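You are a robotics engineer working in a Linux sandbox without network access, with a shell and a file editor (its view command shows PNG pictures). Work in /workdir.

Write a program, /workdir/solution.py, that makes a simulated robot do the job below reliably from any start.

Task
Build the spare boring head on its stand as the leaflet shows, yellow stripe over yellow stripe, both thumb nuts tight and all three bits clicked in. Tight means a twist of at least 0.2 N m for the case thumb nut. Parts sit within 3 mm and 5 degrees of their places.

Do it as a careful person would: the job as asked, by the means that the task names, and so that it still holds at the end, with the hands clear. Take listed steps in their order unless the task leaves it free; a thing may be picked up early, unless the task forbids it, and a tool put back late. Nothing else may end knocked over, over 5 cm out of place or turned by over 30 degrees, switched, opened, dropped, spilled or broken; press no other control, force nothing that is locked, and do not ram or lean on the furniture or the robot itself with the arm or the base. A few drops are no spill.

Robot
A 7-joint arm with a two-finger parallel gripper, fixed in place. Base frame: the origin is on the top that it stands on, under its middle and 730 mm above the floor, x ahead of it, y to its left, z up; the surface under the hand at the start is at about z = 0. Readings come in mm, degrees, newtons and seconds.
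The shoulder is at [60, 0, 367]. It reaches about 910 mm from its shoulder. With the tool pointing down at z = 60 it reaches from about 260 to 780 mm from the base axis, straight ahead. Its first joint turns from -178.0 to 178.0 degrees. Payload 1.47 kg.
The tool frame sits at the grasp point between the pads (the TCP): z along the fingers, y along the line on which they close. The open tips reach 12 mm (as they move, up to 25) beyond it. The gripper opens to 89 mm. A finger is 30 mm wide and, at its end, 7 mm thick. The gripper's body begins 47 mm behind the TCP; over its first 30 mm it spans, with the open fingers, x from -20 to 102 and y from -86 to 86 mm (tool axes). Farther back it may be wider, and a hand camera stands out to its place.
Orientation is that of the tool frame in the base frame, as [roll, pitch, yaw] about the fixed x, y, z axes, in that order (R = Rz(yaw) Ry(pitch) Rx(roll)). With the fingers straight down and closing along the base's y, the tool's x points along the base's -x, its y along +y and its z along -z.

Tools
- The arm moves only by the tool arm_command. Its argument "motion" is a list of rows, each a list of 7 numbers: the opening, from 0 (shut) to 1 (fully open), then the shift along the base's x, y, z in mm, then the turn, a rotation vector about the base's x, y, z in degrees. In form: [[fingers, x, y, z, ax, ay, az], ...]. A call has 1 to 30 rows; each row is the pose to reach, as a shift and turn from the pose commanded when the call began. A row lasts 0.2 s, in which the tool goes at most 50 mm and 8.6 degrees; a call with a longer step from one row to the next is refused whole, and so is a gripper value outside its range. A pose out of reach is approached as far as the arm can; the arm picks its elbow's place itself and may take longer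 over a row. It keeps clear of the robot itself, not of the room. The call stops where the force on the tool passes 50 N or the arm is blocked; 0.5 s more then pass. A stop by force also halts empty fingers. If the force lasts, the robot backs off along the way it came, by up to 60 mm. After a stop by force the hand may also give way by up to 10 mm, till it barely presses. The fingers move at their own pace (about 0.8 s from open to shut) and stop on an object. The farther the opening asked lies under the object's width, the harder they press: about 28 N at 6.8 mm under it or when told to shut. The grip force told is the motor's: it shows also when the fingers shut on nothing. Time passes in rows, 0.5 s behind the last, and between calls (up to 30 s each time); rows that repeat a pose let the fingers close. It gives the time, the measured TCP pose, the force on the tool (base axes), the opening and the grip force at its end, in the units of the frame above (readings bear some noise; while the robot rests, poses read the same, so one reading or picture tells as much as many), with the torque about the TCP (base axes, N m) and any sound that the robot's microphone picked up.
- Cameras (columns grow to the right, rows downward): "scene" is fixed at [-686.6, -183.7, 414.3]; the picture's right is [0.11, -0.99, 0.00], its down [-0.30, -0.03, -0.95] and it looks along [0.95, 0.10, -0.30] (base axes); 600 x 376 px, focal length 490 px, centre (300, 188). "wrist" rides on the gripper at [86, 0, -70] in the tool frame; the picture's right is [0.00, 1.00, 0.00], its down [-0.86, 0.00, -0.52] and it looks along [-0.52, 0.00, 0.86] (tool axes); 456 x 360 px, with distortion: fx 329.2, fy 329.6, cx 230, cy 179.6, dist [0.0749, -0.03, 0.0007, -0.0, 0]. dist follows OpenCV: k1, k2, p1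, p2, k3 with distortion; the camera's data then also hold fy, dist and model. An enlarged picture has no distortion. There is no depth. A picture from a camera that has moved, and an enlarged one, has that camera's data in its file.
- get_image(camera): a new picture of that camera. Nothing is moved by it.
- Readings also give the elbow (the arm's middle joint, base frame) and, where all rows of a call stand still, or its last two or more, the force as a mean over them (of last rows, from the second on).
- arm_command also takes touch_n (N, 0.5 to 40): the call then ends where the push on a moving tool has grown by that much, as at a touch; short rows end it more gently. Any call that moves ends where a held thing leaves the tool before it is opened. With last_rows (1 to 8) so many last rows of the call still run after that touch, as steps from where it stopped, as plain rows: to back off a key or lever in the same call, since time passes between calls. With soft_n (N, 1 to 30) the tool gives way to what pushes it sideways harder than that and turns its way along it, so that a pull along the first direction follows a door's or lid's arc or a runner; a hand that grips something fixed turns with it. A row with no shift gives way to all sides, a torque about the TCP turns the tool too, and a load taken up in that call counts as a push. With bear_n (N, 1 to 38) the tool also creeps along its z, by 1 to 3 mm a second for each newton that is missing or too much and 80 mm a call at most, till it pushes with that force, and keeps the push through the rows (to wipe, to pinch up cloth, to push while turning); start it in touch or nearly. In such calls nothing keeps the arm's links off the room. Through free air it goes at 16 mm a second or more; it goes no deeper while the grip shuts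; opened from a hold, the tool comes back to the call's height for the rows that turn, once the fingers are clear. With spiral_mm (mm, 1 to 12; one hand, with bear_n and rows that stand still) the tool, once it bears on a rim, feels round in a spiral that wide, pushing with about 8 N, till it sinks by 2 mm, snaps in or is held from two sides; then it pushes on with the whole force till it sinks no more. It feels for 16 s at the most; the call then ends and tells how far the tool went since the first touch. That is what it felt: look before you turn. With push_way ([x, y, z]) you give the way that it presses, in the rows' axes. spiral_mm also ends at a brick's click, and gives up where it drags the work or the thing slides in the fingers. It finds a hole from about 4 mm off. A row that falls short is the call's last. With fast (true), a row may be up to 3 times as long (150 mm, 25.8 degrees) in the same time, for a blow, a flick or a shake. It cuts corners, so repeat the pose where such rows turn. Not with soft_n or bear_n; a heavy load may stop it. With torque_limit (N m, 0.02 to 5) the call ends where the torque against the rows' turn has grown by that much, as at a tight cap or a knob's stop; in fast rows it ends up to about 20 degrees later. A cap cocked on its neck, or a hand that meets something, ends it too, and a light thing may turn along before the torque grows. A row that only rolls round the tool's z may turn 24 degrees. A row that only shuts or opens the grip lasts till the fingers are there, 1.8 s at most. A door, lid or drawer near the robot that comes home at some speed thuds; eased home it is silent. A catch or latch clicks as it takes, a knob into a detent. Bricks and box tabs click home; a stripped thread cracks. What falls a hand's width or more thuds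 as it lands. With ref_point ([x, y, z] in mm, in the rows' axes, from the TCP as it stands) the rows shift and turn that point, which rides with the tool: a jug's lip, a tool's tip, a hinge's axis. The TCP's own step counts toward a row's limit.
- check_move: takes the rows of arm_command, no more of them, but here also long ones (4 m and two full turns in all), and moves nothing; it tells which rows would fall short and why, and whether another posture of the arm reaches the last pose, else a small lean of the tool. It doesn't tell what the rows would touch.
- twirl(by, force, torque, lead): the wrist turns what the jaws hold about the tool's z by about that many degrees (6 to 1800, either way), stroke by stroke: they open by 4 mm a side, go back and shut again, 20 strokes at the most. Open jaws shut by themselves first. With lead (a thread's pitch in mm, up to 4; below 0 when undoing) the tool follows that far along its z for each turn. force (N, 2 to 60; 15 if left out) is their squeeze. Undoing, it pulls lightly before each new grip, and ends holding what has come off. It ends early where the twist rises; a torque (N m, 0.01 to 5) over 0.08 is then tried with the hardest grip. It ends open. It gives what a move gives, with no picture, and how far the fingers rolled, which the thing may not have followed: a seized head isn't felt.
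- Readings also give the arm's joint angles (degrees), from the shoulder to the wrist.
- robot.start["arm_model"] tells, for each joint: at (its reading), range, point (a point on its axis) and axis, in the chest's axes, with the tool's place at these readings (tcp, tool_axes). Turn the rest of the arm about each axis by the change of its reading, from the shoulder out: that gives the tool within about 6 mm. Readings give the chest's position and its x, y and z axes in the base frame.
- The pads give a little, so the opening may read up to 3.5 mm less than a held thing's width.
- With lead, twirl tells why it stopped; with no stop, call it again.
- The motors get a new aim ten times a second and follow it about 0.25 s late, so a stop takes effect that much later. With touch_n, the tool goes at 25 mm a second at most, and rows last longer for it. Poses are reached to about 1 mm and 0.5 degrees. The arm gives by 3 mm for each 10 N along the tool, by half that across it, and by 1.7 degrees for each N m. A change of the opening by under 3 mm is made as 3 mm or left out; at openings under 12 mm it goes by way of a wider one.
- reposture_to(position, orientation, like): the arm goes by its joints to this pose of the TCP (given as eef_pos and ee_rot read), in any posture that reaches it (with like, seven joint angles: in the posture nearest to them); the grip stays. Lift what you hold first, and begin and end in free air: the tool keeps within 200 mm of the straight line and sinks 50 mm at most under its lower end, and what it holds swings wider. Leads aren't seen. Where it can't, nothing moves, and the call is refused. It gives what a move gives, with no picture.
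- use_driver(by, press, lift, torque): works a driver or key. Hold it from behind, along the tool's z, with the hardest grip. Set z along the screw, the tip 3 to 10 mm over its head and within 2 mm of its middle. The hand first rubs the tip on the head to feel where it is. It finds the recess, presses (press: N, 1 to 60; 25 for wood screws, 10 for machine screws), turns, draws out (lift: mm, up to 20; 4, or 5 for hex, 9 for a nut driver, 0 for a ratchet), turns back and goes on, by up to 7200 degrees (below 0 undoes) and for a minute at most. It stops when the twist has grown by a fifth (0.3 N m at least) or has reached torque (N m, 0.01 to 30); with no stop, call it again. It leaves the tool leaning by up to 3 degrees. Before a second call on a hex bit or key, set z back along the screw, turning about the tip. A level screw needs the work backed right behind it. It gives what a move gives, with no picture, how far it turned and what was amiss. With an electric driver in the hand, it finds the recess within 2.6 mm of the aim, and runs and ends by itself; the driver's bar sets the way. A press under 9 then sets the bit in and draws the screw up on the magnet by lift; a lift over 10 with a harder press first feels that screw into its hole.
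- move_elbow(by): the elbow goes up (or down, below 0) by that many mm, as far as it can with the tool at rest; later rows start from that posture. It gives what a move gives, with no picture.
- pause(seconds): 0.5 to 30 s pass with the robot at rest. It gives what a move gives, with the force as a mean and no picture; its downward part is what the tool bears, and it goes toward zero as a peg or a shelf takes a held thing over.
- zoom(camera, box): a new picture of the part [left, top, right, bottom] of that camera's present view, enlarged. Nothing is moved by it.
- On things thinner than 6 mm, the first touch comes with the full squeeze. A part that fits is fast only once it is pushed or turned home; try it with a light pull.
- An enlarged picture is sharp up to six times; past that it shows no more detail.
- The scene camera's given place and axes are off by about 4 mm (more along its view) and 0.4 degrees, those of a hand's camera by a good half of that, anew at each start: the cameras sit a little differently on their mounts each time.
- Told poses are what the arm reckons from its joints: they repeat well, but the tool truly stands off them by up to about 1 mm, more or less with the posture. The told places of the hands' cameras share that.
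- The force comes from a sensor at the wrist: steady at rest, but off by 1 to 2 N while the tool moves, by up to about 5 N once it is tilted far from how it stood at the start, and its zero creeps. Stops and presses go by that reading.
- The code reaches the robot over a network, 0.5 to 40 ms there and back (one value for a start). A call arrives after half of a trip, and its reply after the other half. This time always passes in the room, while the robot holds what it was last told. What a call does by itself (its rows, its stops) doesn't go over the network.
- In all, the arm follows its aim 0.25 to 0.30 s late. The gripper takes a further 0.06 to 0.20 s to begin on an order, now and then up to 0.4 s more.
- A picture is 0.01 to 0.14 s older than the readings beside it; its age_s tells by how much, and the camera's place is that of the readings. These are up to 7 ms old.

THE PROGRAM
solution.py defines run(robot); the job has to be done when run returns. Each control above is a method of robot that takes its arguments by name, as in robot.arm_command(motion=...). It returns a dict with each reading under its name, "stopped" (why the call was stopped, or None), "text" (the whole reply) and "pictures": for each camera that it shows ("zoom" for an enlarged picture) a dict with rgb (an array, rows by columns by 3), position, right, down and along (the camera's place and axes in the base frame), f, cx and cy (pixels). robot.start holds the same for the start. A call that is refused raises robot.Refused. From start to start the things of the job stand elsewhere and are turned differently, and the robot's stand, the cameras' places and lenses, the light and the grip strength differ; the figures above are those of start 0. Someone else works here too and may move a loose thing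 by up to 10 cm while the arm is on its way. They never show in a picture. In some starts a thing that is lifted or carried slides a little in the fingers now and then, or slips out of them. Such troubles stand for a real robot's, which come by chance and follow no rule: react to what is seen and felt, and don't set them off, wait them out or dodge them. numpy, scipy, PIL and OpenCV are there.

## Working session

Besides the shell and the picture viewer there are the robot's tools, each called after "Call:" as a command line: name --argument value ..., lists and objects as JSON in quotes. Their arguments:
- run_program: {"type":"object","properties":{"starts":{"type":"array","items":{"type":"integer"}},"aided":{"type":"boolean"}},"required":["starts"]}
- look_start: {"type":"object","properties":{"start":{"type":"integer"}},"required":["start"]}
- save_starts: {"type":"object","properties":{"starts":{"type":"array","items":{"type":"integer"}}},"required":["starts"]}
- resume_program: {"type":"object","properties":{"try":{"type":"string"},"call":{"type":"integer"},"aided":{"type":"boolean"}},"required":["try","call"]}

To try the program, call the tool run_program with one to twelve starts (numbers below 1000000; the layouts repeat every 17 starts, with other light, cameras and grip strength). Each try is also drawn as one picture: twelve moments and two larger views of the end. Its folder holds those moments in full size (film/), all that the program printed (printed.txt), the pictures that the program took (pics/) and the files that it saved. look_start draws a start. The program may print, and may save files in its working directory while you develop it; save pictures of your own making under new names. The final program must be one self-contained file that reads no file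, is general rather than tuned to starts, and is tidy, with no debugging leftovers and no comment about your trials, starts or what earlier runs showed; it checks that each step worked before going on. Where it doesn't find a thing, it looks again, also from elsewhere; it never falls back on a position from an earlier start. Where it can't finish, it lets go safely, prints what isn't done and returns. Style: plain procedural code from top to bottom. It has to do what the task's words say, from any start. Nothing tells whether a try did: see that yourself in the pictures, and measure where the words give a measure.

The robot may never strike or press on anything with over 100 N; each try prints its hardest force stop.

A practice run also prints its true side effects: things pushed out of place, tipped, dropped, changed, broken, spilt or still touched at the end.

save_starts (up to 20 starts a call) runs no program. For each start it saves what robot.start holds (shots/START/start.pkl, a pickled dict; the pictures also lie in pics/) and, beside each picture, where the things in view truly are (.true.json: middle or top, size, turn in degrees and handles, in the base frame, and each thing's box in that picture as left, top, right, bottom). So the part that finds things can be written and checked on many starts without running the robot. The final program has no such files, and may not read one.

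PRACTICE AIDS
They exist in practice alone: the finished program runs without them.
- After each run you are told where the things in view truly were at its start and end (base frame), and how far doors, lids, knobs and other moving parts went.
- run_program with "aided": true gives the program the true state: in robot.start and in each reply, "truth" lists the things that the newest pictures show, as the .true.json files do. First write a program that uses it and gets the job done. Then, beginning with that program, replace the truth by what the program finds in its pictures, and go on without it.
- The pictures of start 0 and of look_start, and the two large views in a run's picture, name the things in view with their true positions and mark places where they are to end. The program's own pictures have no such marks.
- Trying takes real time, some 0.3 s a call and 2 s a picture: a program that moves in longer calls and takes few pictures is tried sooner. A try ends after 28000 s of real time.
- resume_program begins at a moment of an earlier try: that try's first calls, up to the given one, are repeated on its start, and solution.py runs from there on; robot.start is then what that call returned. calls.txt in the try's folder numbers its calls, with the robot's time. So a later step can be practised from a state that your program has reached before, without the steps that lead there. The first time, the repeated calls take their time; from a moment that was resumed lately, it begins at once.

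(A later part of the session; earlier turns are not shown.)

Call:
run_program --starts '[410,411,412,415,416,418]'

```text
start 410: the program ran to its end; ended at 1478 s after 1031 calls; force stops 0; side effects: none; picture: runs/053_start410/film.png
truly, at the start (base frame, mm): bronze bush middle [837.0, 181.0, 9.0], turned 68.0 degrees; side spindle middle [471.0, 75.0, 30.0], turned -169.0 degrees; needle bearing middle [365.0, 46.0, 6.0], turned -42.0 degrees; bronze bush middle [602.0, 285.0, 9.0], turned 49.0 degrees; drive spindle middle [685.0, 72.0, 34.0], turned -57.0 degrees; bronze bush middle [512.0, 128.0, 9.0], turned 84.0 degrees; side spindle middle [612.0, 323.0, 30.0], turned 179.0 degrees; needle bearing middle [263.0, 28.0, 6.0], turned 100.0 degrees; dowel pin middle [377.0, 94.0, 24.0], turned -167.0 degrees; gear case middle [190.0, 306.0, 20.0], turned 150.0 degrees; case thumb nut middle [745.0, 303.0, 9.0], turned -126.0 degrees; case thumb nut middle [832.0, 224.0, 9.0], turned -84.0 degrees; dowel drill middle [224.0, 123.0, 34.0], turned 88.0 degrees; hinge cup bit middle [27.0, 237.0, 12.0], turned -160.0 degrees; bit holder middle [171.0, 125.0, 11.0], turned 178.0 degrees
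truly, at the end (base frame, mm): side spindle middle [376.0, 145.0, 80.0], turned 131.0 degrees; drive spindle middle [400.0, 139.0, 75.0], turned -41.0 degrees; side spindle middle [424.0, 145.0, 80.0], turned 164.0 degrees; gear case middle [400.0, 142.0, 76.0], turned 180.0 degrees; case thumb nut middle [468.0, 142.0, 105.0], turned -53.0 degrees; case thumb nut middle [332.0, 142.0, 105.0], turned -1.0 degrees; dowel drill middle [376.0, 145.0, 120.0], turned 28.0 degrees; hinge cup bit middle [400.0, 139.0, 120.0], turned -2.0 degrees; dowel drill middle [424.0, 145.0, 120.0], turned 95.0 degrees; leaflet middle [403.0, -156.0, 133.0], turned -173.0 degrees; spindle holder middle [655.0, 187.0, 14.0], turned -180.0 degrees; bit holder middle [171.0, 125.0, 11.0], turned 178.0 degrees
The boring head is built.

start 411: the program ran to its end; ended at 1460 s after 1061 calls; force stops 0; side effects: none; picture: runs/053_start411/film.png
truly, at the start (base frame, mm): bronze bush middle [251.0, -463.0, 9.0], turned -126.0 degrees; side spindle middle [259.0, -535.0, 30.0], turned 162.0 degrees; needle bearing middle [137.0, -383.0, 6.0], turned -148.0 degrees; bronze bush middle [370.0, -376.0, 9.0], turned 157.0 degrees; drive spindle middle [412.0, -663.0, 34.0], turned -149.0 degrees; needle bearing middle [12.0, -305.0, 6.0], turned -161.0 degrees; bronze bush middle [336.0, -528.0, 9.0], turned 70.0 degrees; side spindle middle [587.0, -588.0, 30.0], turned -65.0 degrees; needle bearing middle [-40.0, -231.0, 6.0], turned -89.0 degrees; dowel pin middle [297.0, -429.0, 14.0], turned -134.0 degrees; gear case middle [207.0, -51.0, 20.0], turned 145.0 degrees; case thumb nut middle [261.0, -651.0, 9.0], turned 2.0 degrees; case thumb nut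 middle [531.0, -636.0, 9.0], turned 95.0 degrees; dowel drill middle [85.0, -237.0, 34.0], turned 46.0 degrees; hinge cup bit middle [204.0, -164.0, 12.0], turned 132.0 degrees; dowel drill middle [46.0, -199.0, 34.0], turned 46.0 degrees
truly, at the end (base frame, mm): side spindle middle [227.0, -305.0, 80.0], turned 170.0 degrees; drive spindle middle [240.0, -326.0, 75.0], turned -58.0 degrees; side spindle middle [261.0, -339.0, 80.0], turned 176.0 degrees; gear case middle [242.0, -324.0, 76.0], turned 135.0 degrees; case thumb nut middle [290.0, -372.0, 105.0], turned 91.0 degrees; case thumb nut middle [194.0, -276.0, 105.0], turned 152.0 degrees; dowel drill middle [261.0, -339.0, 120.0], turned 39.0 degrees; hinge cup bit middle [240.0, -326.0, 120.0], turned -38.0 degrees; dowel drill middle [227.0, -305.0, 120.0], turned 76.0 degrees; spindle holder middle [454.0, -472.0, 14.0], turned 135.0 degrees; leaflet middle [-46.0, -455.0, 133.0], turned 138.0 degrees; bit holder middle [47.0, -199.0, 11.0], turned 136.0 degrees
The boring head is built.

start 412: the program ran to its end; ended at 1262 s after 902 calls; force stops 0; side effects: none; picture: runs/053_start412/film.png
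truly, at the start (base frame, mm): bronze bush middle [518.0, 4.0, 9.0], turned 127.0 degrees; side spindle middle [475.0, 201.0, 30.0], turned 54.0 degrees; needle bearing middle [213.0, -339.0, 6.0], turned -151.0 degrees; bronze bush middle [447.0, -82.0, 9.0], turned -150.0 degrees; needle bearing middle [6.0, -206.0, 6.0], turned -116.0 degrees; side spindle middle [457.0, -13.0, 30.0], turned -62.0 degrees; needle bearing middle [79.0, -413.0, 6.0], turned -160.0 degrees; dowel pin middle [383.0, -4.0, 14.0], turned 118.0 degrees; gear case middle [-147.0, -267.0, 20.0], turned -48.0 degrees; case thumb nut middle [299.0, -209.0, 9.0], turned 172.0 degrees; dowel drill middle [71.0, -288.0, 34.0], turned 123.0 degrees; hinge cup bit middle [168.0, -301.0, 12.0], turned 51.0 degrees; dowel drill middle [25.0, -317.0, 34.0], turned 123.0 degrees; leaflet middle [453.0, -310.0, 133.0], turned -135.0 degrees; spindle holder middle [366.0, 65.0, 14.0], turned -135.0 degrees
truly, at the end (base frame, mm): side spindle middle [199.0, -162.0, 80.0], turned 166.0 degrees; drive spindle middle [219.0, -149.0, 75.0], turned -37.0 degrees; side spindle middle [232.0, -128.0, 80.0], turned -2.0 degrees; gear case middle [217.0, -147.0, 76.0], turned -135.0 degrees; case thumb nut middle [266.0, -99.0, 105.0], turned -168.0 degrees; case thumb nut middle [170.0, -195.0, 105.0], turned -146.0 degrees; dowel drill middle [199.0, -162.0, 120.0], turned 151.0 degrees; hinge cup bit middle [219.0, -149.0, 120.0], turned 44.0 degrees; dowel drill middle [232.0, -128.0, 120.0], turned -135.0 degrees; leaflet middle [453.0, -310.0, 133.0], turned -135.0 degrees; spindle holder middle [366.0, 65.0, 14.0], turned -135.0 degrees; bit holder middle [25.0, -317.0, 11.0], turned -147.0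 degrees
The boring head is built.

start 415: the program ran to its end; ended at 1283 s after 929 calls; force stops 0; side effects: none; picture: runs/053_start415/film.png
truly, at the start (base frame, mm): bronze bush middle [326.0, 124.0, 9.0], turned 148.0 degrees; side spindle middle [350.0, 285.0, 30.0], turned -48.0 degrees; needle bearing middle [358.0, -321.0, 6.0], turned 10.0 degrees; drive spindle middle [399.0, -48.0, 34.0], turned 11.0 degrees; needle bearing middle [372.0, -146.0, 6.0], turned -11.0 degrees; bronze bush middle [360.0, 51.0, 9.0], turned 93.0 degrees; side spindle middle [359.0, 11.0, 30.0], turned -119.0 degrees; needle bearing middle [400.0, 2.0, 6.0], turned 80.0 degrees; dowel pin middle [349.0, 183.0, 14.0], turned 156.0 degrees; dowel pin middle [203.0, 121.0, 14.0], turned -173.0 degrees; gear case middle [78.0, -229.0, 20.0], turned -96.0 degrees; case thumb nut middle [327.0, 229.0, 9.0], turned 125.0 degrees; dowel drill middle [282.0, -161.0, 34.0], turned -175.0 degrees; hinge cup bit middle [160.0, -285.0, 12.0], turned -113.0 degrees; dowel drill middle [286.0, -214.0, 34.0], turned -175.0 degrees; leaflet middle [560.0, -25.0, 133.0], turned -83.0 degrees
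truly, at the end (base frame, mm): side spindle middle [255.0, 24.0, 80.0], turned 4.0 degrees; drive spindle middle [261.0, 0.0, 75.0], turned 71.0 degrees; side spindle middle [255.0, -24.0, 80.0], turned -107.0 degrees; gear case middle [258.0, 0.0, 76.0], turned -90.0 degrees; case thumb nut middle [258.0, 68.0, 105.0], turned -179.0 degrees; case thumb nut middle [258.0, -68.0, 105.0], turned -172.0 degrees; dowel drill middle [255.0, 24.0, 120.0], turned -160.0 degrees; hinge cup bit middle [261.0, 0.0, 120.0], turned -98.0 degrees; dowel drill middle [255.0, -24.0, 120.0], turned -84.0 degrees; bit holder middle [286.0, -214.0, 11.0], turned -85.0 degrees; leaflet middle [560.0, -25.0, 133.0], turned -83.0 degrees; spindle holder middle [213.0, 255.0, 14.0], turned -90.0 degrees
The boring head is built.

start 416: the program ran to its end; ended at 1748 s after 1207 calls; force stops 0; side effects: none; picture: runs/053_start416/film.png
truly, at the start (base frame, mm): bronze bush middle [730.0, 340.0, 9.0], turned -101.0 degrees; side spindle middle [573.0, 436.0, 30.0], turned 50.0 degrees; needle bearing middle [573.0, 63.0, 6.0], turned 74.0 degrees; bronze bush middle [692.0, 123.0, 9.0], turned 78.0 degrees; drive spindle middle [542.0, 477.0, 34.0], turned -102.0 degrees; needle bearing middle [422.0, -128.0, 6.0], turned -17.0 degrees; bronze bush middle [605.0, 182.0, 9.0], turned 126.0 degrees; side spindle middle [519.0, 320.0, 30.0], turned 174.0 degrees; needle bearing middle [195.0, -100.0, 6.0], turned -63.0 degrees; dowel pin middle [631.0, 434.0, 14.0], turned -61.0 degrees; gear case middle [218.0, 136.0, 20.0], turned -167.0 degrees; case thumb nut middle [674.0, 236.0, 9.0], turned 97.0 degrees; case thumb nut middle [630.0, 137.0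, 9.0], turned 166.0 degrees; dowel drill middle [367.0, -10.0, 34.0], turned 139.0 degrees; hinge cup bit middle [216.0, -25.0, 12.0], turned -134.0 degrees; dowel drill middle [332.0, -51.0, 34.0], turned 139.0 degrees
truly, at the end (base frame, mm): side spindle middle [481.0, 120.0, 80.0], turned 76.0 degrees; drive spindle middle [468.0, 98.0, 75.0], turned -134.0 degrees; side spindle middle [446.0, 86.0, 80.0], turned 173.0 degrees; gear case middle [466.0, 100.0, 76.0], turned -135.0 degrees; case thumb nut middle [513.0, 148.0, 105.0], turned -178.0 degrees; case thumb nut middle [417.0, 52.0, 105.0], turned -121.0 degrees; dowel drill middle [446.0, 86.0, 120.0], turned 155.0 degrees; hinge cup bit middle [630.0, 17.0, 28.0], turned 16.0 degrees; dowel drill middle [481.0, 120.0, 120.0], turned 125.0 degrees; leaflet middle [633.0, -153.0, 133.0], turned -134.0 degrees; bit holder middle [332.0, -51.0, 11.0], turned -131.0 degrees; spindle holder middle [614.0, 313.0, 14.0], turned -135.0 degrees
Not done: cup bit

start 418: the program ran to its end; ended at 1331 s after 989 calls; force stops 0; side effects: none; picture: runs/053_start418/film.png
truly, at the start (base frame, mm): bronze bush middle [561.0, -359.0, 9.0], turned -27.0 degrees; side spindle middle [632.0, -385.0, 30.0], turned 29.0 degrees; needle bearing middle [408.0, -391.0, 6.0], turned 111.0 degrees; bronze bush middle [476.0, -317.0, 19.0], turned 13.0 degrees; drive spindle middle [805.0, -118.0, 34.0], turned 106.0 degrees; needle bearing middle [35.0, -302.0, 6.0], turned 33.0 degrees; bronze bush middle [633.0, -112.0, 9.0], turned -25.0 degrees; side spindle middle [353.0, -376.0, 30.0], turned -33.0 degrees; needle bearing middle [69.0, -396.0, 6.0], turned -77.0 degrees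; dowel pin middle [592.0, -358.0, 14.0], turned -62.0 degrees; dowel pin middle [580.0, -324.0, 14.0], turned -56.0 degrees; case thumb nut middle [659.0, -301.0, 9.0], turned 3.0 degrees; case thumb nut middle [590.0, -66.0, 9.0], turned 97.0 degrees; dowel drill middle [212.0, -336.0, 34.0], turned 71.0 degrees; hinge cup bit middle [141.0, -178.0, 12.0], turned 22.0 degrees; dowel drill middle [161.0, -319.0, 34.0], turned 71.0 degrees
truly, at the end (base frame, mm): side spindle middle [424.0, -255.0, 80.0], turned 80.0 degrees; drive spindle middle [400.0, -261.0, 75.0], turned 130.0 degrees; side spindle middle [376.0, -255.0, 80.0], turned 7.0 degrees; gear case middle [401.0, -258.0, 76.0], turned -180.0 degrees; case thumb nut middle [332.0, -258.0, 105.0], turned 93.0 degrees; case thumb nut middle [468.0, -258.0, 105.0], turned 148.0 degrees; dowel drill middle [376.0, -255.0, 120.0], turned 102.0 degrees; hinge cup bit middle [400.0, -261.0, 120.0], turned 6.0 degrees; dowel drill middle [424.0, -255.0, 120.0], turned 109.0 degrees; spindle holder middle [655.0, -213.0, 14.0], turned -180.0 degrees; leaflet middle [349.0, -570.0, 133.0], turned -176.0 degrees; bit holder middle [161.0, -319.0, 11.0], turned 161.0 degrees
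The boring head is built.
```

View /workdir/runs/053_start416/film.png

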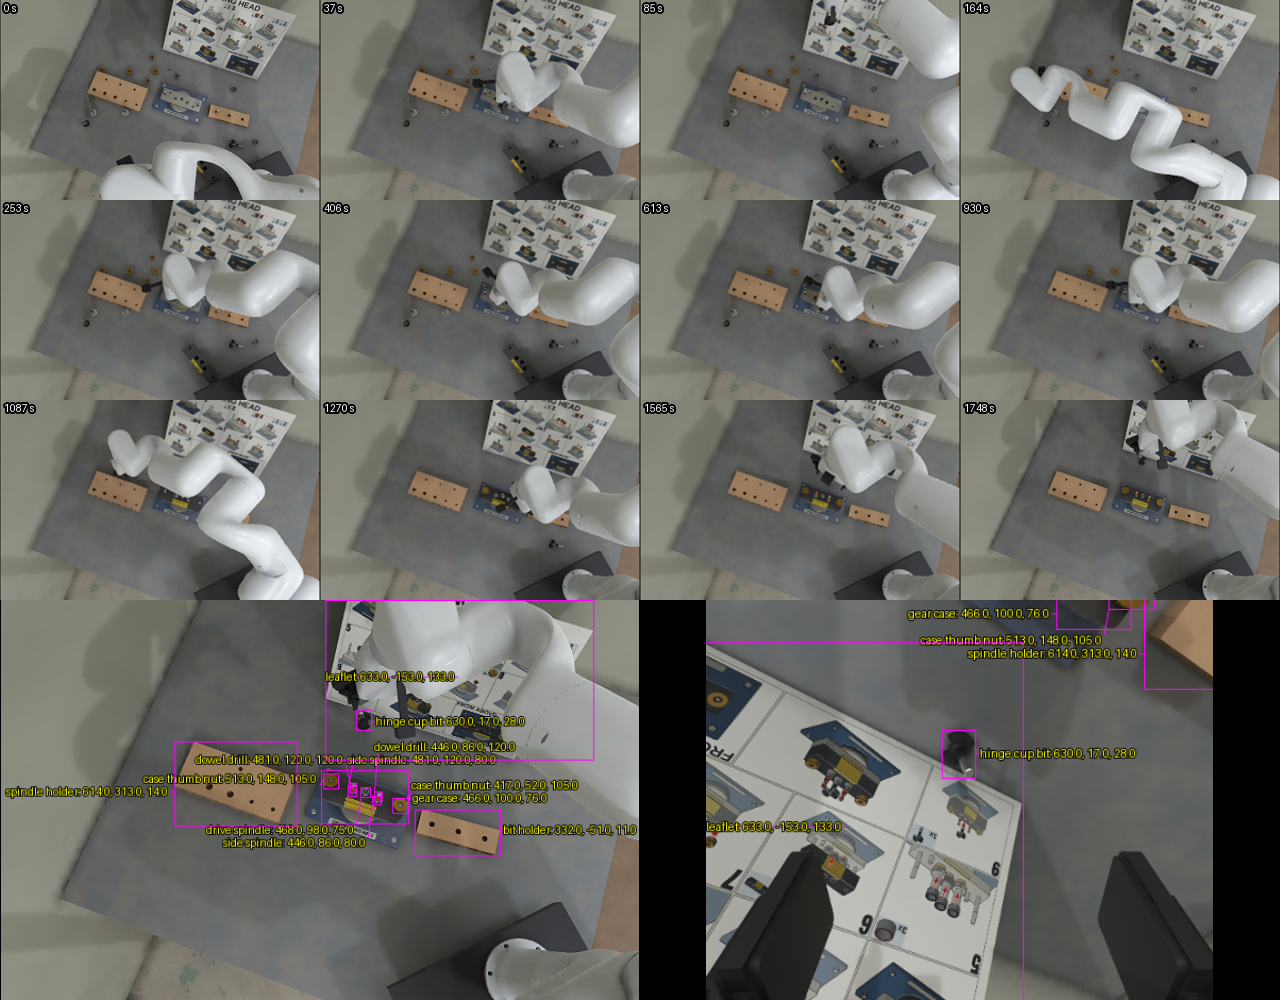

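```bash
cd /workdir; ls runs/053_start416 runs/053_start416/film; ls runs/053_start416/pics | wc -l; ls runs/053_start416/pics | tail -40; tail -5 runs/053_start416/calls.txt; cat dev/w.py
```

```text
runs/053_start416:
calls.txt
film
film.png
pics
printed.txt
solution.py

runs/053_start416/film:
00_0s.png
01_37s.png
02_85s.png
03_164s.png
04_253s.png
05_406s.png
06_613s.png
07_930s.png
08_1087s.png
09_1270s.png
10_1565s.png
11_1748s.png
590
626_zoom.json
626_zoom.png
657_zoom.json
657_zoom.png
666_zoom.json
666_zoom.png
695_zoom.json
695_zoom.png
730_zoom.json
730_zoom.png
739_zoom.json
739_zoom.png
763_zoom.json
763_zoom.png
795_zoom.json
795_zoom.png
796_zoom.json
796_zoom.png
797_zoom.json
797_zoom.png
798_zoom.json
798_zoom.png
808_zoom.json
808_zoom.png
818_zoom.json
818_zoom.png
821_zoom.json
821_zoom.png
823_zoom.json
823_zoom.png
826_zoom.json
826_zoom.png
835_zoom.json
835_zoom.png
915_zoom.json
915_zoom.png
919_zoom.json
919_zoom.png
928_zoom.json
928_zoom.png
1201 1714.1 s reposture_to
1202 1714.1 s zoom
1203 1716.0 s reposture_to
1204 1716.0 s zoom
1205 1747.6 s reposture_to
import pickle, time, copy
RESUME = None
np.set_printoptions(suppress=True, precision=1, linewidth=200)
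D = dict(calls=0, truth=[], t0=time.time(), stand=None, n=0, fits=[])
LOG = open('log.txt', 'a')
NAMES = {'bronze bush': 'bush', 'needle bearing': 'bearing', 'dowel pin': 'pin', 'gear case': 'case', 'case thumb nut': 'nut', 'dowel drill': 'drill', 'hinge cup bit': 'cup bit'}
def log(*a): print(f"[{D['calls']} {W['now']['time_s']:.0f}s]", *a, file=LOG, flush=True)
class Proxy:
    def __init__(s, r): s.r = r; s.start = r.start; s.Refused = r.Refused
    def __getattr__(s, n):
        def f(**k):
            D['calls'] += 1
            try: r = getattr(s.r, n)(**k)
            except s.Refused as e: log('   REFUSED', n, str(e)[:150]); raise
            if n == 'zoom' and r.get('truth'):
                D['truth'] = r['truth']
                for t in r['truth']:
                    if 'stand' in t['name']: D['stand'] = t
            if n != 'zoom':
                ex = [l[:170] for l in r['text'].split('\n') if not l.startswith(('chest', 'elbow', 'joint', 'time_s', 'eef', 'ee_rot', 'ft_force', 'moment', 'grip_', 'stops so', 'mean f', 'truth'))]
                ex = ['touch' if 'as much as was asked' in l else l for l in ex]
                log('     .', n[:3], {a: b for a, b in k.items() if a in ('touch_n', 'bear_n', 'torque_limit', 'spiral_mm')} or '', r['eef_pos'], 'F', (np.array(r['ft_force']) - W['free force']), 'Mz', r['moment'][2], 'w', r['grip_width'],
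                    *(['q', np.round(r['joint angles']).astype(int), 'dq', round(np.abs(np.array(k['like']) - r['joint angles']).max())] if n[:3] == 'rep' else []), *ex)
            return r
        return f
def true_near(item):
    T = [t for t in D['truth'] if NAMES.get(t['name'], t['name']) == item['kind']]
    c = middle(item) - (20 * item['rot'][:, 2] if item['kind'] == 'case' else 0)
    if not T: return ''
    t = min(T, key=lambda t: np.linalg.norm(t['centre'] - c))
    return f"true-est {np.array(t['centre']) - c} tilt {t.get('tilt')} vs {angle_between(item['rot'][:, 2], UP):.1f}" + (f" yaw {wrap(t['yaw'] + 180 - bearing_of(item['rot'][:, 0])):.2f}" if item['kind'] == 'case' else '')
def snap(name, items, view):
    im = view['rgb'].copy()
    for it, col in zip(items, ((0, 255, 0), (255, 0, 255))):
        for u in project(view, visible_edges(it, view, max(0.7, 3 * pixel_size(view, middle(it))))[0]):
            im[int(np.clip(round(u[1]), 0, im.shape[0] - 1)), int(np.clip(round(u[0]), 0, im.shape[1] - 1))] = col
    cv2.imwrite(f"v{D['calls']:04d}_{name}.jpg", im[..., ::-1])
def wrapf(name, after=None, before=None):
    f = globals()[name]
    def g(*a, **k):
        if before: before(*a, **k)
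        r = f(*a, **k)
        if after: after(r, *a, **k)
        return r
    globals()[name] = g
def save(tag):
    def clean(v): return {k: x for k, x in v.items()}
    pickle.dump(({k: v for k, v in W.items() if k not in ('robot', 'now')}, {k: v for k, v in D.items() if k not in ('view', 'fits', 'nom')}), open(f"state_{D['calls']}.pkl", 'wb')); log('STATE', tag, f"real {time.time() - D['t0']:.0f}")
def b_fill(seat): save(f"{D['n']} {seat['kind']}")
def a_fill(r, seat): D['n'] += bool(r); log('FILLED' if r else 'FAILED', seat['kind'])
wrapf('fill', a_fill, b_fill)
wrapf('next_plan', lambda p, s: log(' plan', p and (p['item']['kind'], middle(p['item']), round(angle_between(p['item']['rot'][:, 2], UP)), *((p['grip'], 'seat' in p['goal'], round(p['cost'], 1)) if 'grip' in p else ('SHOVE', p['way'], p['pose'][0], p['pose'][1][:, 2])))))
wrapf('look_again', lambda r, it: log('  look', r and (round(r['match'], 2), middle(r) - middle(it), true_near(r))))
wrapf('close_view', lambda v, *a: D.update(view=v))
wrapf('fit', lambda r, *a, **k: D['fits'].append(r))
def b_hold(): D['nom'] = in_hand(); D['fits'] = []
def a_hold(r):
    part, seen = D['nom'], max(D['fits'], key=lambda f: f['match']); log('  hold', r, round(seen['match'], 2), len(D['fits']), 'fit-nom', seen['pos'] - part['pos'], round(angle_between(seen['rot'][:, 2], part['rot'][:, 2]), 1), 'NOM', true_near(part), 'NOW', true_near(in_hand())); snap('hold', [seen, part], D['view'])
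    pickle.dump((part, {k: v for k, v in D['view'].items() if k != 'soft'}, W['mount error'], measured_pose(), D['truth']), open(f"hold_{D['calls']}.pkl", 'wb'))
wrapf('check_hold', a_hold, b_hold)
def a_height(r, seat):
    seen = max(D['fits'], key=lambda f: f['match']); log('  height', r and round(r, 1), round(seen['match'], 2), 'SEAT', true_near(seat)); snap('height', [seen], D['view'])
wrapf('height_in_seat', a_height, lambda seat: D.update(fits=[]))
for n in ('take', 'carry', 'work_down', 'press', 'click_in', 'screw_down', 'look_for', 'put_aside', 'inspect', 'calibrate', 'askew_in'):
    wrapf(n, lambda r, *a, n=n, **k: log('  ' + n, r))
wrapf('wobble', lambda r, *a: log('    wobbled to', round(in_hand()['pos'][2], 1) if W['held'] else W['now']['eef_pos']))
wrapf('travel', lambda r, *a: r or log('  travel FAILED', a[0]))
wrapf('learn_bench', lambda r: log('BENCH', W['mount error'], 'stand', W['stand']['pos'], round(bearing_of(W['stand']['rot'][:, 0]), 2), round(W['stand']['match'], 2), D['stand'] and (D['stand']['centre'], D['stand']['yaw']), len(loose_parts()), [(t['kind'][:3], round(t['match'], 2)) for t in loose_parts() if t['match'] < .6]))
STOP = 99
_run = run
def run(robot):
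    if RESUME is None and STOP == 99:
        W['now'] = robot.start; W['free force'] = np.zeros(3); _run(Proxy(robot)); log('END'); return
    begin(Proxy(robot))
    if RESUME:
        w, d = pickle.load(open(RESUME, 'rb')); W.update(w); D.update(d, t0=time.time())
    else:
        learn_room(); calibrate(); learn_bench()
    seats = all_seats()[D['n']:STOP]
    while seats and fill(seats[0]): seats.pop(0)
    save('end'); print('left', len(seats))
```

```bash
cd /workdir && awk '{printf "%s:%s:%s ", $1,$2,substr($4,1,3)} END{print ""}' <(sed -n '900,1207p' runs/053_start416/calls.txt); ls runs/053_start416/pics/*.png | sed 's/.*\///; s/_.*//' | sort -n | awk '$1>900' | tr '\n' ' '; cat mont.py
```

```text
900:1273.8:arm 901:1275.0:arm 902:1277.1:arm 903:1277.9:arm 904:1279.2:arm 905:1281.8:arm 906:1283.1:arm 907:1285.3:arm 908:1286.0:arm 909:1287.4:arm 910:1289.5:arm 911:1290.7:arm 912:1292.8:arm 913:1293.6:arm 914:1294.9:arm 915:1297.1:arm 916:1298.6:arm 917:1300.8:arm 918:1301.5:arm 919:1302.9:arm 920:1305.0:arm 921:1306.2:arm 922:1308.3:arm 923:1309.1:arm 924:1310.2:arm 925:1312.8:arm 926:1314.4:arm 927:1316.7:arm 928:1317.4:arm 929:1318.8:arm 930:1320.9:arm 931:1322.1:arm 932:1324.2:arm 933:1325.0:arm 934:1326.3:arm 935:1328.5:arm 936:1329.6:arm 937:1331.8:arm 938:1332.7:arm 939:1334.0:arm 940:1336.2:arm 941:1337.3:arm 942:1339.2:arm 943:1340.0:arm 944:1341.6:arm 945:1343.4:arm 946:1344.5:arm 947:1345.3:arm 948:1346.0:arm 949:1347.4:arm 950:1349.7:arm 951:1350.8:arm 952:1352.2:arm 953:1352.2:zoo 954:1354.3:arm 955:1357.8:rep 956:1357.8:zoo 957:1358.7:arm 958:1362.3:arm 959:1363.8:arm 960:1365.2:arm 961:1367.2:arm 962:1368.3:arm 963:1370.2:rep 964:1372.1:rep 965:1372.1:zoo 966:1373.4:arm 967:1375.1:arm 968:1378.2:arm 969:1379.3:arm 970:1380.5:arm 971:1381.6:arm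 972:1382.8:arm 973:1383.9:arm 974:1385.1:arm 975:1386.2:arm 976:1387.6:arm 977:1389.0:arm 978:1391.1:rep 979:1393.0:rep 980:1393.0:zoo 981:1394.0:arm 982:1397.6:arm 983:1399.1:arm 984:1400.5:arm 985:1402.5:arm 986:1403.6:arm 987:1404.8:rep 988:1406.0:rep 989:1406.0:zoo 990:1407.0:arm 991:1408.8:arm 992:1411.8:arm 993:1413.0:arm 994:1414.1:arm 995:1415.3:arm 996:1416.5:arm 997:1417.6:arm 998:1418.8:arm 999:1420.1:arm 1000:1426.8:arm 1001:1427.7:rep 1002:1429.8:rep 1003:1431.8:rep 1004:1431.8:zoo 1005:1438.4:arm 1006:1439.5:rep 1007:1439.5:zoo 1008:1440.8:arm 1009:1444.3:arm 1010:1446.1:arm 1011:1447.4:arm 1012:1449.4:arm 1013:1450.5:arm 1014:1453.1:rep 1015:1454.9:rep 1016:1456.2:rep 1017:1457.4:rep 1018:1457.4:zoo 1019:1458.6:arm 1020:1460.3:arm 1021:1462.0:arm 1022:1463.1:arm 1023:1464.3:arm 1024:1465.4:arm 1025:1467.0:arm 1026:1467.9:arm 1027:1470.0:arm 1028:1471.2:arm 1029:1472.3:arm 1030:1473.1:arm 1031:1474.0:arm 1032:1476.0:arm 1033:1477.1:arm 1034:1478.3:arm 1035:1479.0:arm 1036:1480.0:arm 1037:1482.0:arm 1038:1483.1:arm 1039:1484.3:arm 1040:1486.3:arm 1041:1487.4:arm 1042:1488.6:arm 1043:1489.7:arm 1044:1490.9:arm 1045:1492.0:arm 1046:1493.2:arm 1047:1499.7:arm 1048:1500.9:arm 1049:1502.0:arm 1050:1503.2:arm 1051:1504.3:arm 1052:1505.5:arm 1053:1506.7:arm 1054:1507.8:arm 1055:1509.0:arm 1056:1510.1:arm 1057:1511.3:arm 1058:1512.4:arm 1059:1513.6:arm 1060:1514.7:arm 1061:1515.9:arm 1062:1517.0:arm 1063:1518.2:arm 1064:1519.5:arm 1065:1520.9:arm 1066:1520.9:zoo 1067:1522.9:arm 1068:1524.5:rep 1069:1526.6:rep 1070:1526.6:zoo 1071:1528.4:rep 1072:1528.4:zoo 1073:1534.8:arm 1074:1535.8:rep 1075:1535.8:zoo 1076:1538.1:rep 1077:1538.1:zoo 1078:1541.4:arm 1079:1542.4:rep 1080:1542.4:zoo 1081:1544.6:rep 1082:1544.6:zoo 1083:1564.7:arm 1084:1569.0:rep 1085:1569.0:zoo 1086:1569.0:zoo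 1087:1569.0:zoo 1088:1569.0:zoo 1089:1571.1:rep 1090:1571.1:zoo 1091:1571.1:zoo 1092:1571.1:zoo 1093:1571.2:zoo 1094:1577.6:rep 1095:1577.6:zoo 1096:1577.6:zoo 1097:1577.6:zoo 1098:1577.6:zoo 1099:1584.3:rep 1100:1584.3:zoo 1101:1584.3:zoo 1102:1584.3:zoo 1103:1584.3:zoo 1104:1591.0:rep 1105:1591.0:zoo 1106:1591.0:zoo 1107:1591.0:zoo 1108:1591.0:zoo 1109:1594.0:rep 1110:1594.0:zoo 1111:1594.0:zoo 1112:1594.0:zoo 1113:1594.0:zoo 1114:1596.2:rep 1115:1596.2:zoo 1116:1596.2:zoo 1117:1596.2:zoo 1118:1596.2:zoo 1119:1627.2:arm 1120:1632.5:rep 1121:1632.5:zoo 1122:1632.5:zoo 1123:1632.5:zoo 1124:1632.5:zoo 1125:1634.4:rep 1126:1634.4:zoo 1127:1634.4:zoo 1128:1634.4:zoo 1129:1634.4:zoo 1130:1637.5:rep 1131:1637.5:zoo 1132:1637.5:zoo 1133:1637.5:zoo 1134:1637.5:zoo 1135:1639.1:rep 1136:1639.1:zoo 1137:1639.1:zoo 1138:1639.1:zoo 1139:1639.1:zoo 1140:1642.4:rep 1141:1642.4:zoo 1142:1642.4:zoo 1143:1642.4:zoo 1144:1642.4:zoo 1145:1644.9:rep 1146:1644.9:zoo 1147:1644.9:zoo 1148:1644.9:zoo 1149:1644.9:zoo 1150:1648.4:rep 1151:1648.4:zoo 1152:1648.4:zoo 1153:1648.4:zoo 1154:1648.4:zoo 1155:1652.5:rep 1156:1652.5:zoo 1157:1652.6:zoo 1158:1652.6:zoo 1159:1652.6:zoo 1160:1655.6:rep 1161:1655.6:zoo 1162:1655.6:zoo 1163:1655.6:zoo 1164:1655.6:zoo 1165:1660.9:rep 1166:1660.9:zoo 1167:1660.9:zoo 1168:1661.0:zoo 1169:1661.0:zoo 1170:1665.1:rep 1171:1665.1:zoo 1172:1665.1:zoo 1173:1665.1:zoo 1174:1665.1:zoo 1175:1668.4:rep 1176:1668.4:zoo 1177:1668.4:zoo 1178:1668.4:zoo 1179:1668.4:zoo 1180:1673.9:rep 1181:1673.9:zoo 1182:1673.9:zoo 1183:1673.9:zoo 1184:1673.9:zoo 1185:1675.8:rep 1186:1675.8:zoo 1187:1675.8:zoo 1188:1675.8:zoo 1189:1675.8:zoo 1190:1678.8:rep 1191:1678.8:zoo 1192:1678.8:zoo 1193:1678.8:zoo 1194:1678.8:zoo 1195:1680.8:rep 1196:1680.8:zoo 1197:1680.8:zoo 1198:1680.8:zoo 1199:1680.9:zoo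 1200:1711.8:arm 1201:1714.1:rep 1202:1714.1:zoo 1203:1716.0:rep 1204:1716.0:zoo 1205:1747.6:rep 
915 919 928 1008 1011 1020 1035 1044 1060 1063 1076 1125 1129 1131 1134 1136 1139 1141 1145 1146 1147 1148 1150 1151 1152 1153 1155 1156 1157 1158 1160 1161 1162 1163 1165 1166 1167 1168 1170 1171 1172 1173 1175 1176 1177 1178 1181 1182 1183 1184 1186 1187 1188 1189 1191 1192 1193 1194 1196 1197 1198 1199 1201 1202 1203 1204 1206 1207 1208 1209 1212 1213 1214 1215 1217 1218 1219 1220 1222 1223 1224 1225 1227 1228 1229 1230 1232 1233 1234 1235 1237 1238 1239 1240 1242 1243 1244 1245 1247 1248 1249 1250 1252 1253 1254 1255 1257 1258 1259 1260 1263 1265 import sys
from PIL import Image, ImageDraw
out=sys.argv[1]; cols=int(sys.argv[2]); fs=sys.argv[3:]
rot=0; sc=1.0
while fs[0].startswith('-'):
    if fs[0].startswith('-r'): rot=int(fs[0][2:])
    if fs[0].startswith('-s'): sc=float(fs[0][2:])
    fs=fs[1:]
ims=[Image.open(f).convert('RGB').rotate(rot) for f in fs]
ims=[i.resize((int(i.width*sc),int(i.height*sc)),Image.LANCZOS) for i in ims]
w=max(i.width for i in ims); h=max(i.height for i in ims)
M=Image.new('RGB',(w*cols,h*((len(ims)+cols-1)//cols)))
d=ImageDraw.Draw(M)
for k,i in enumerate(ims):
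    M.paste(i,((k%cols)*w,(k//cols)*h)); d.text(((k%cols)*w+3,(k//cols)*h+3),fs[k].split('/')[-1][:-4],fill=(0,255,0))
M.save(out)
```

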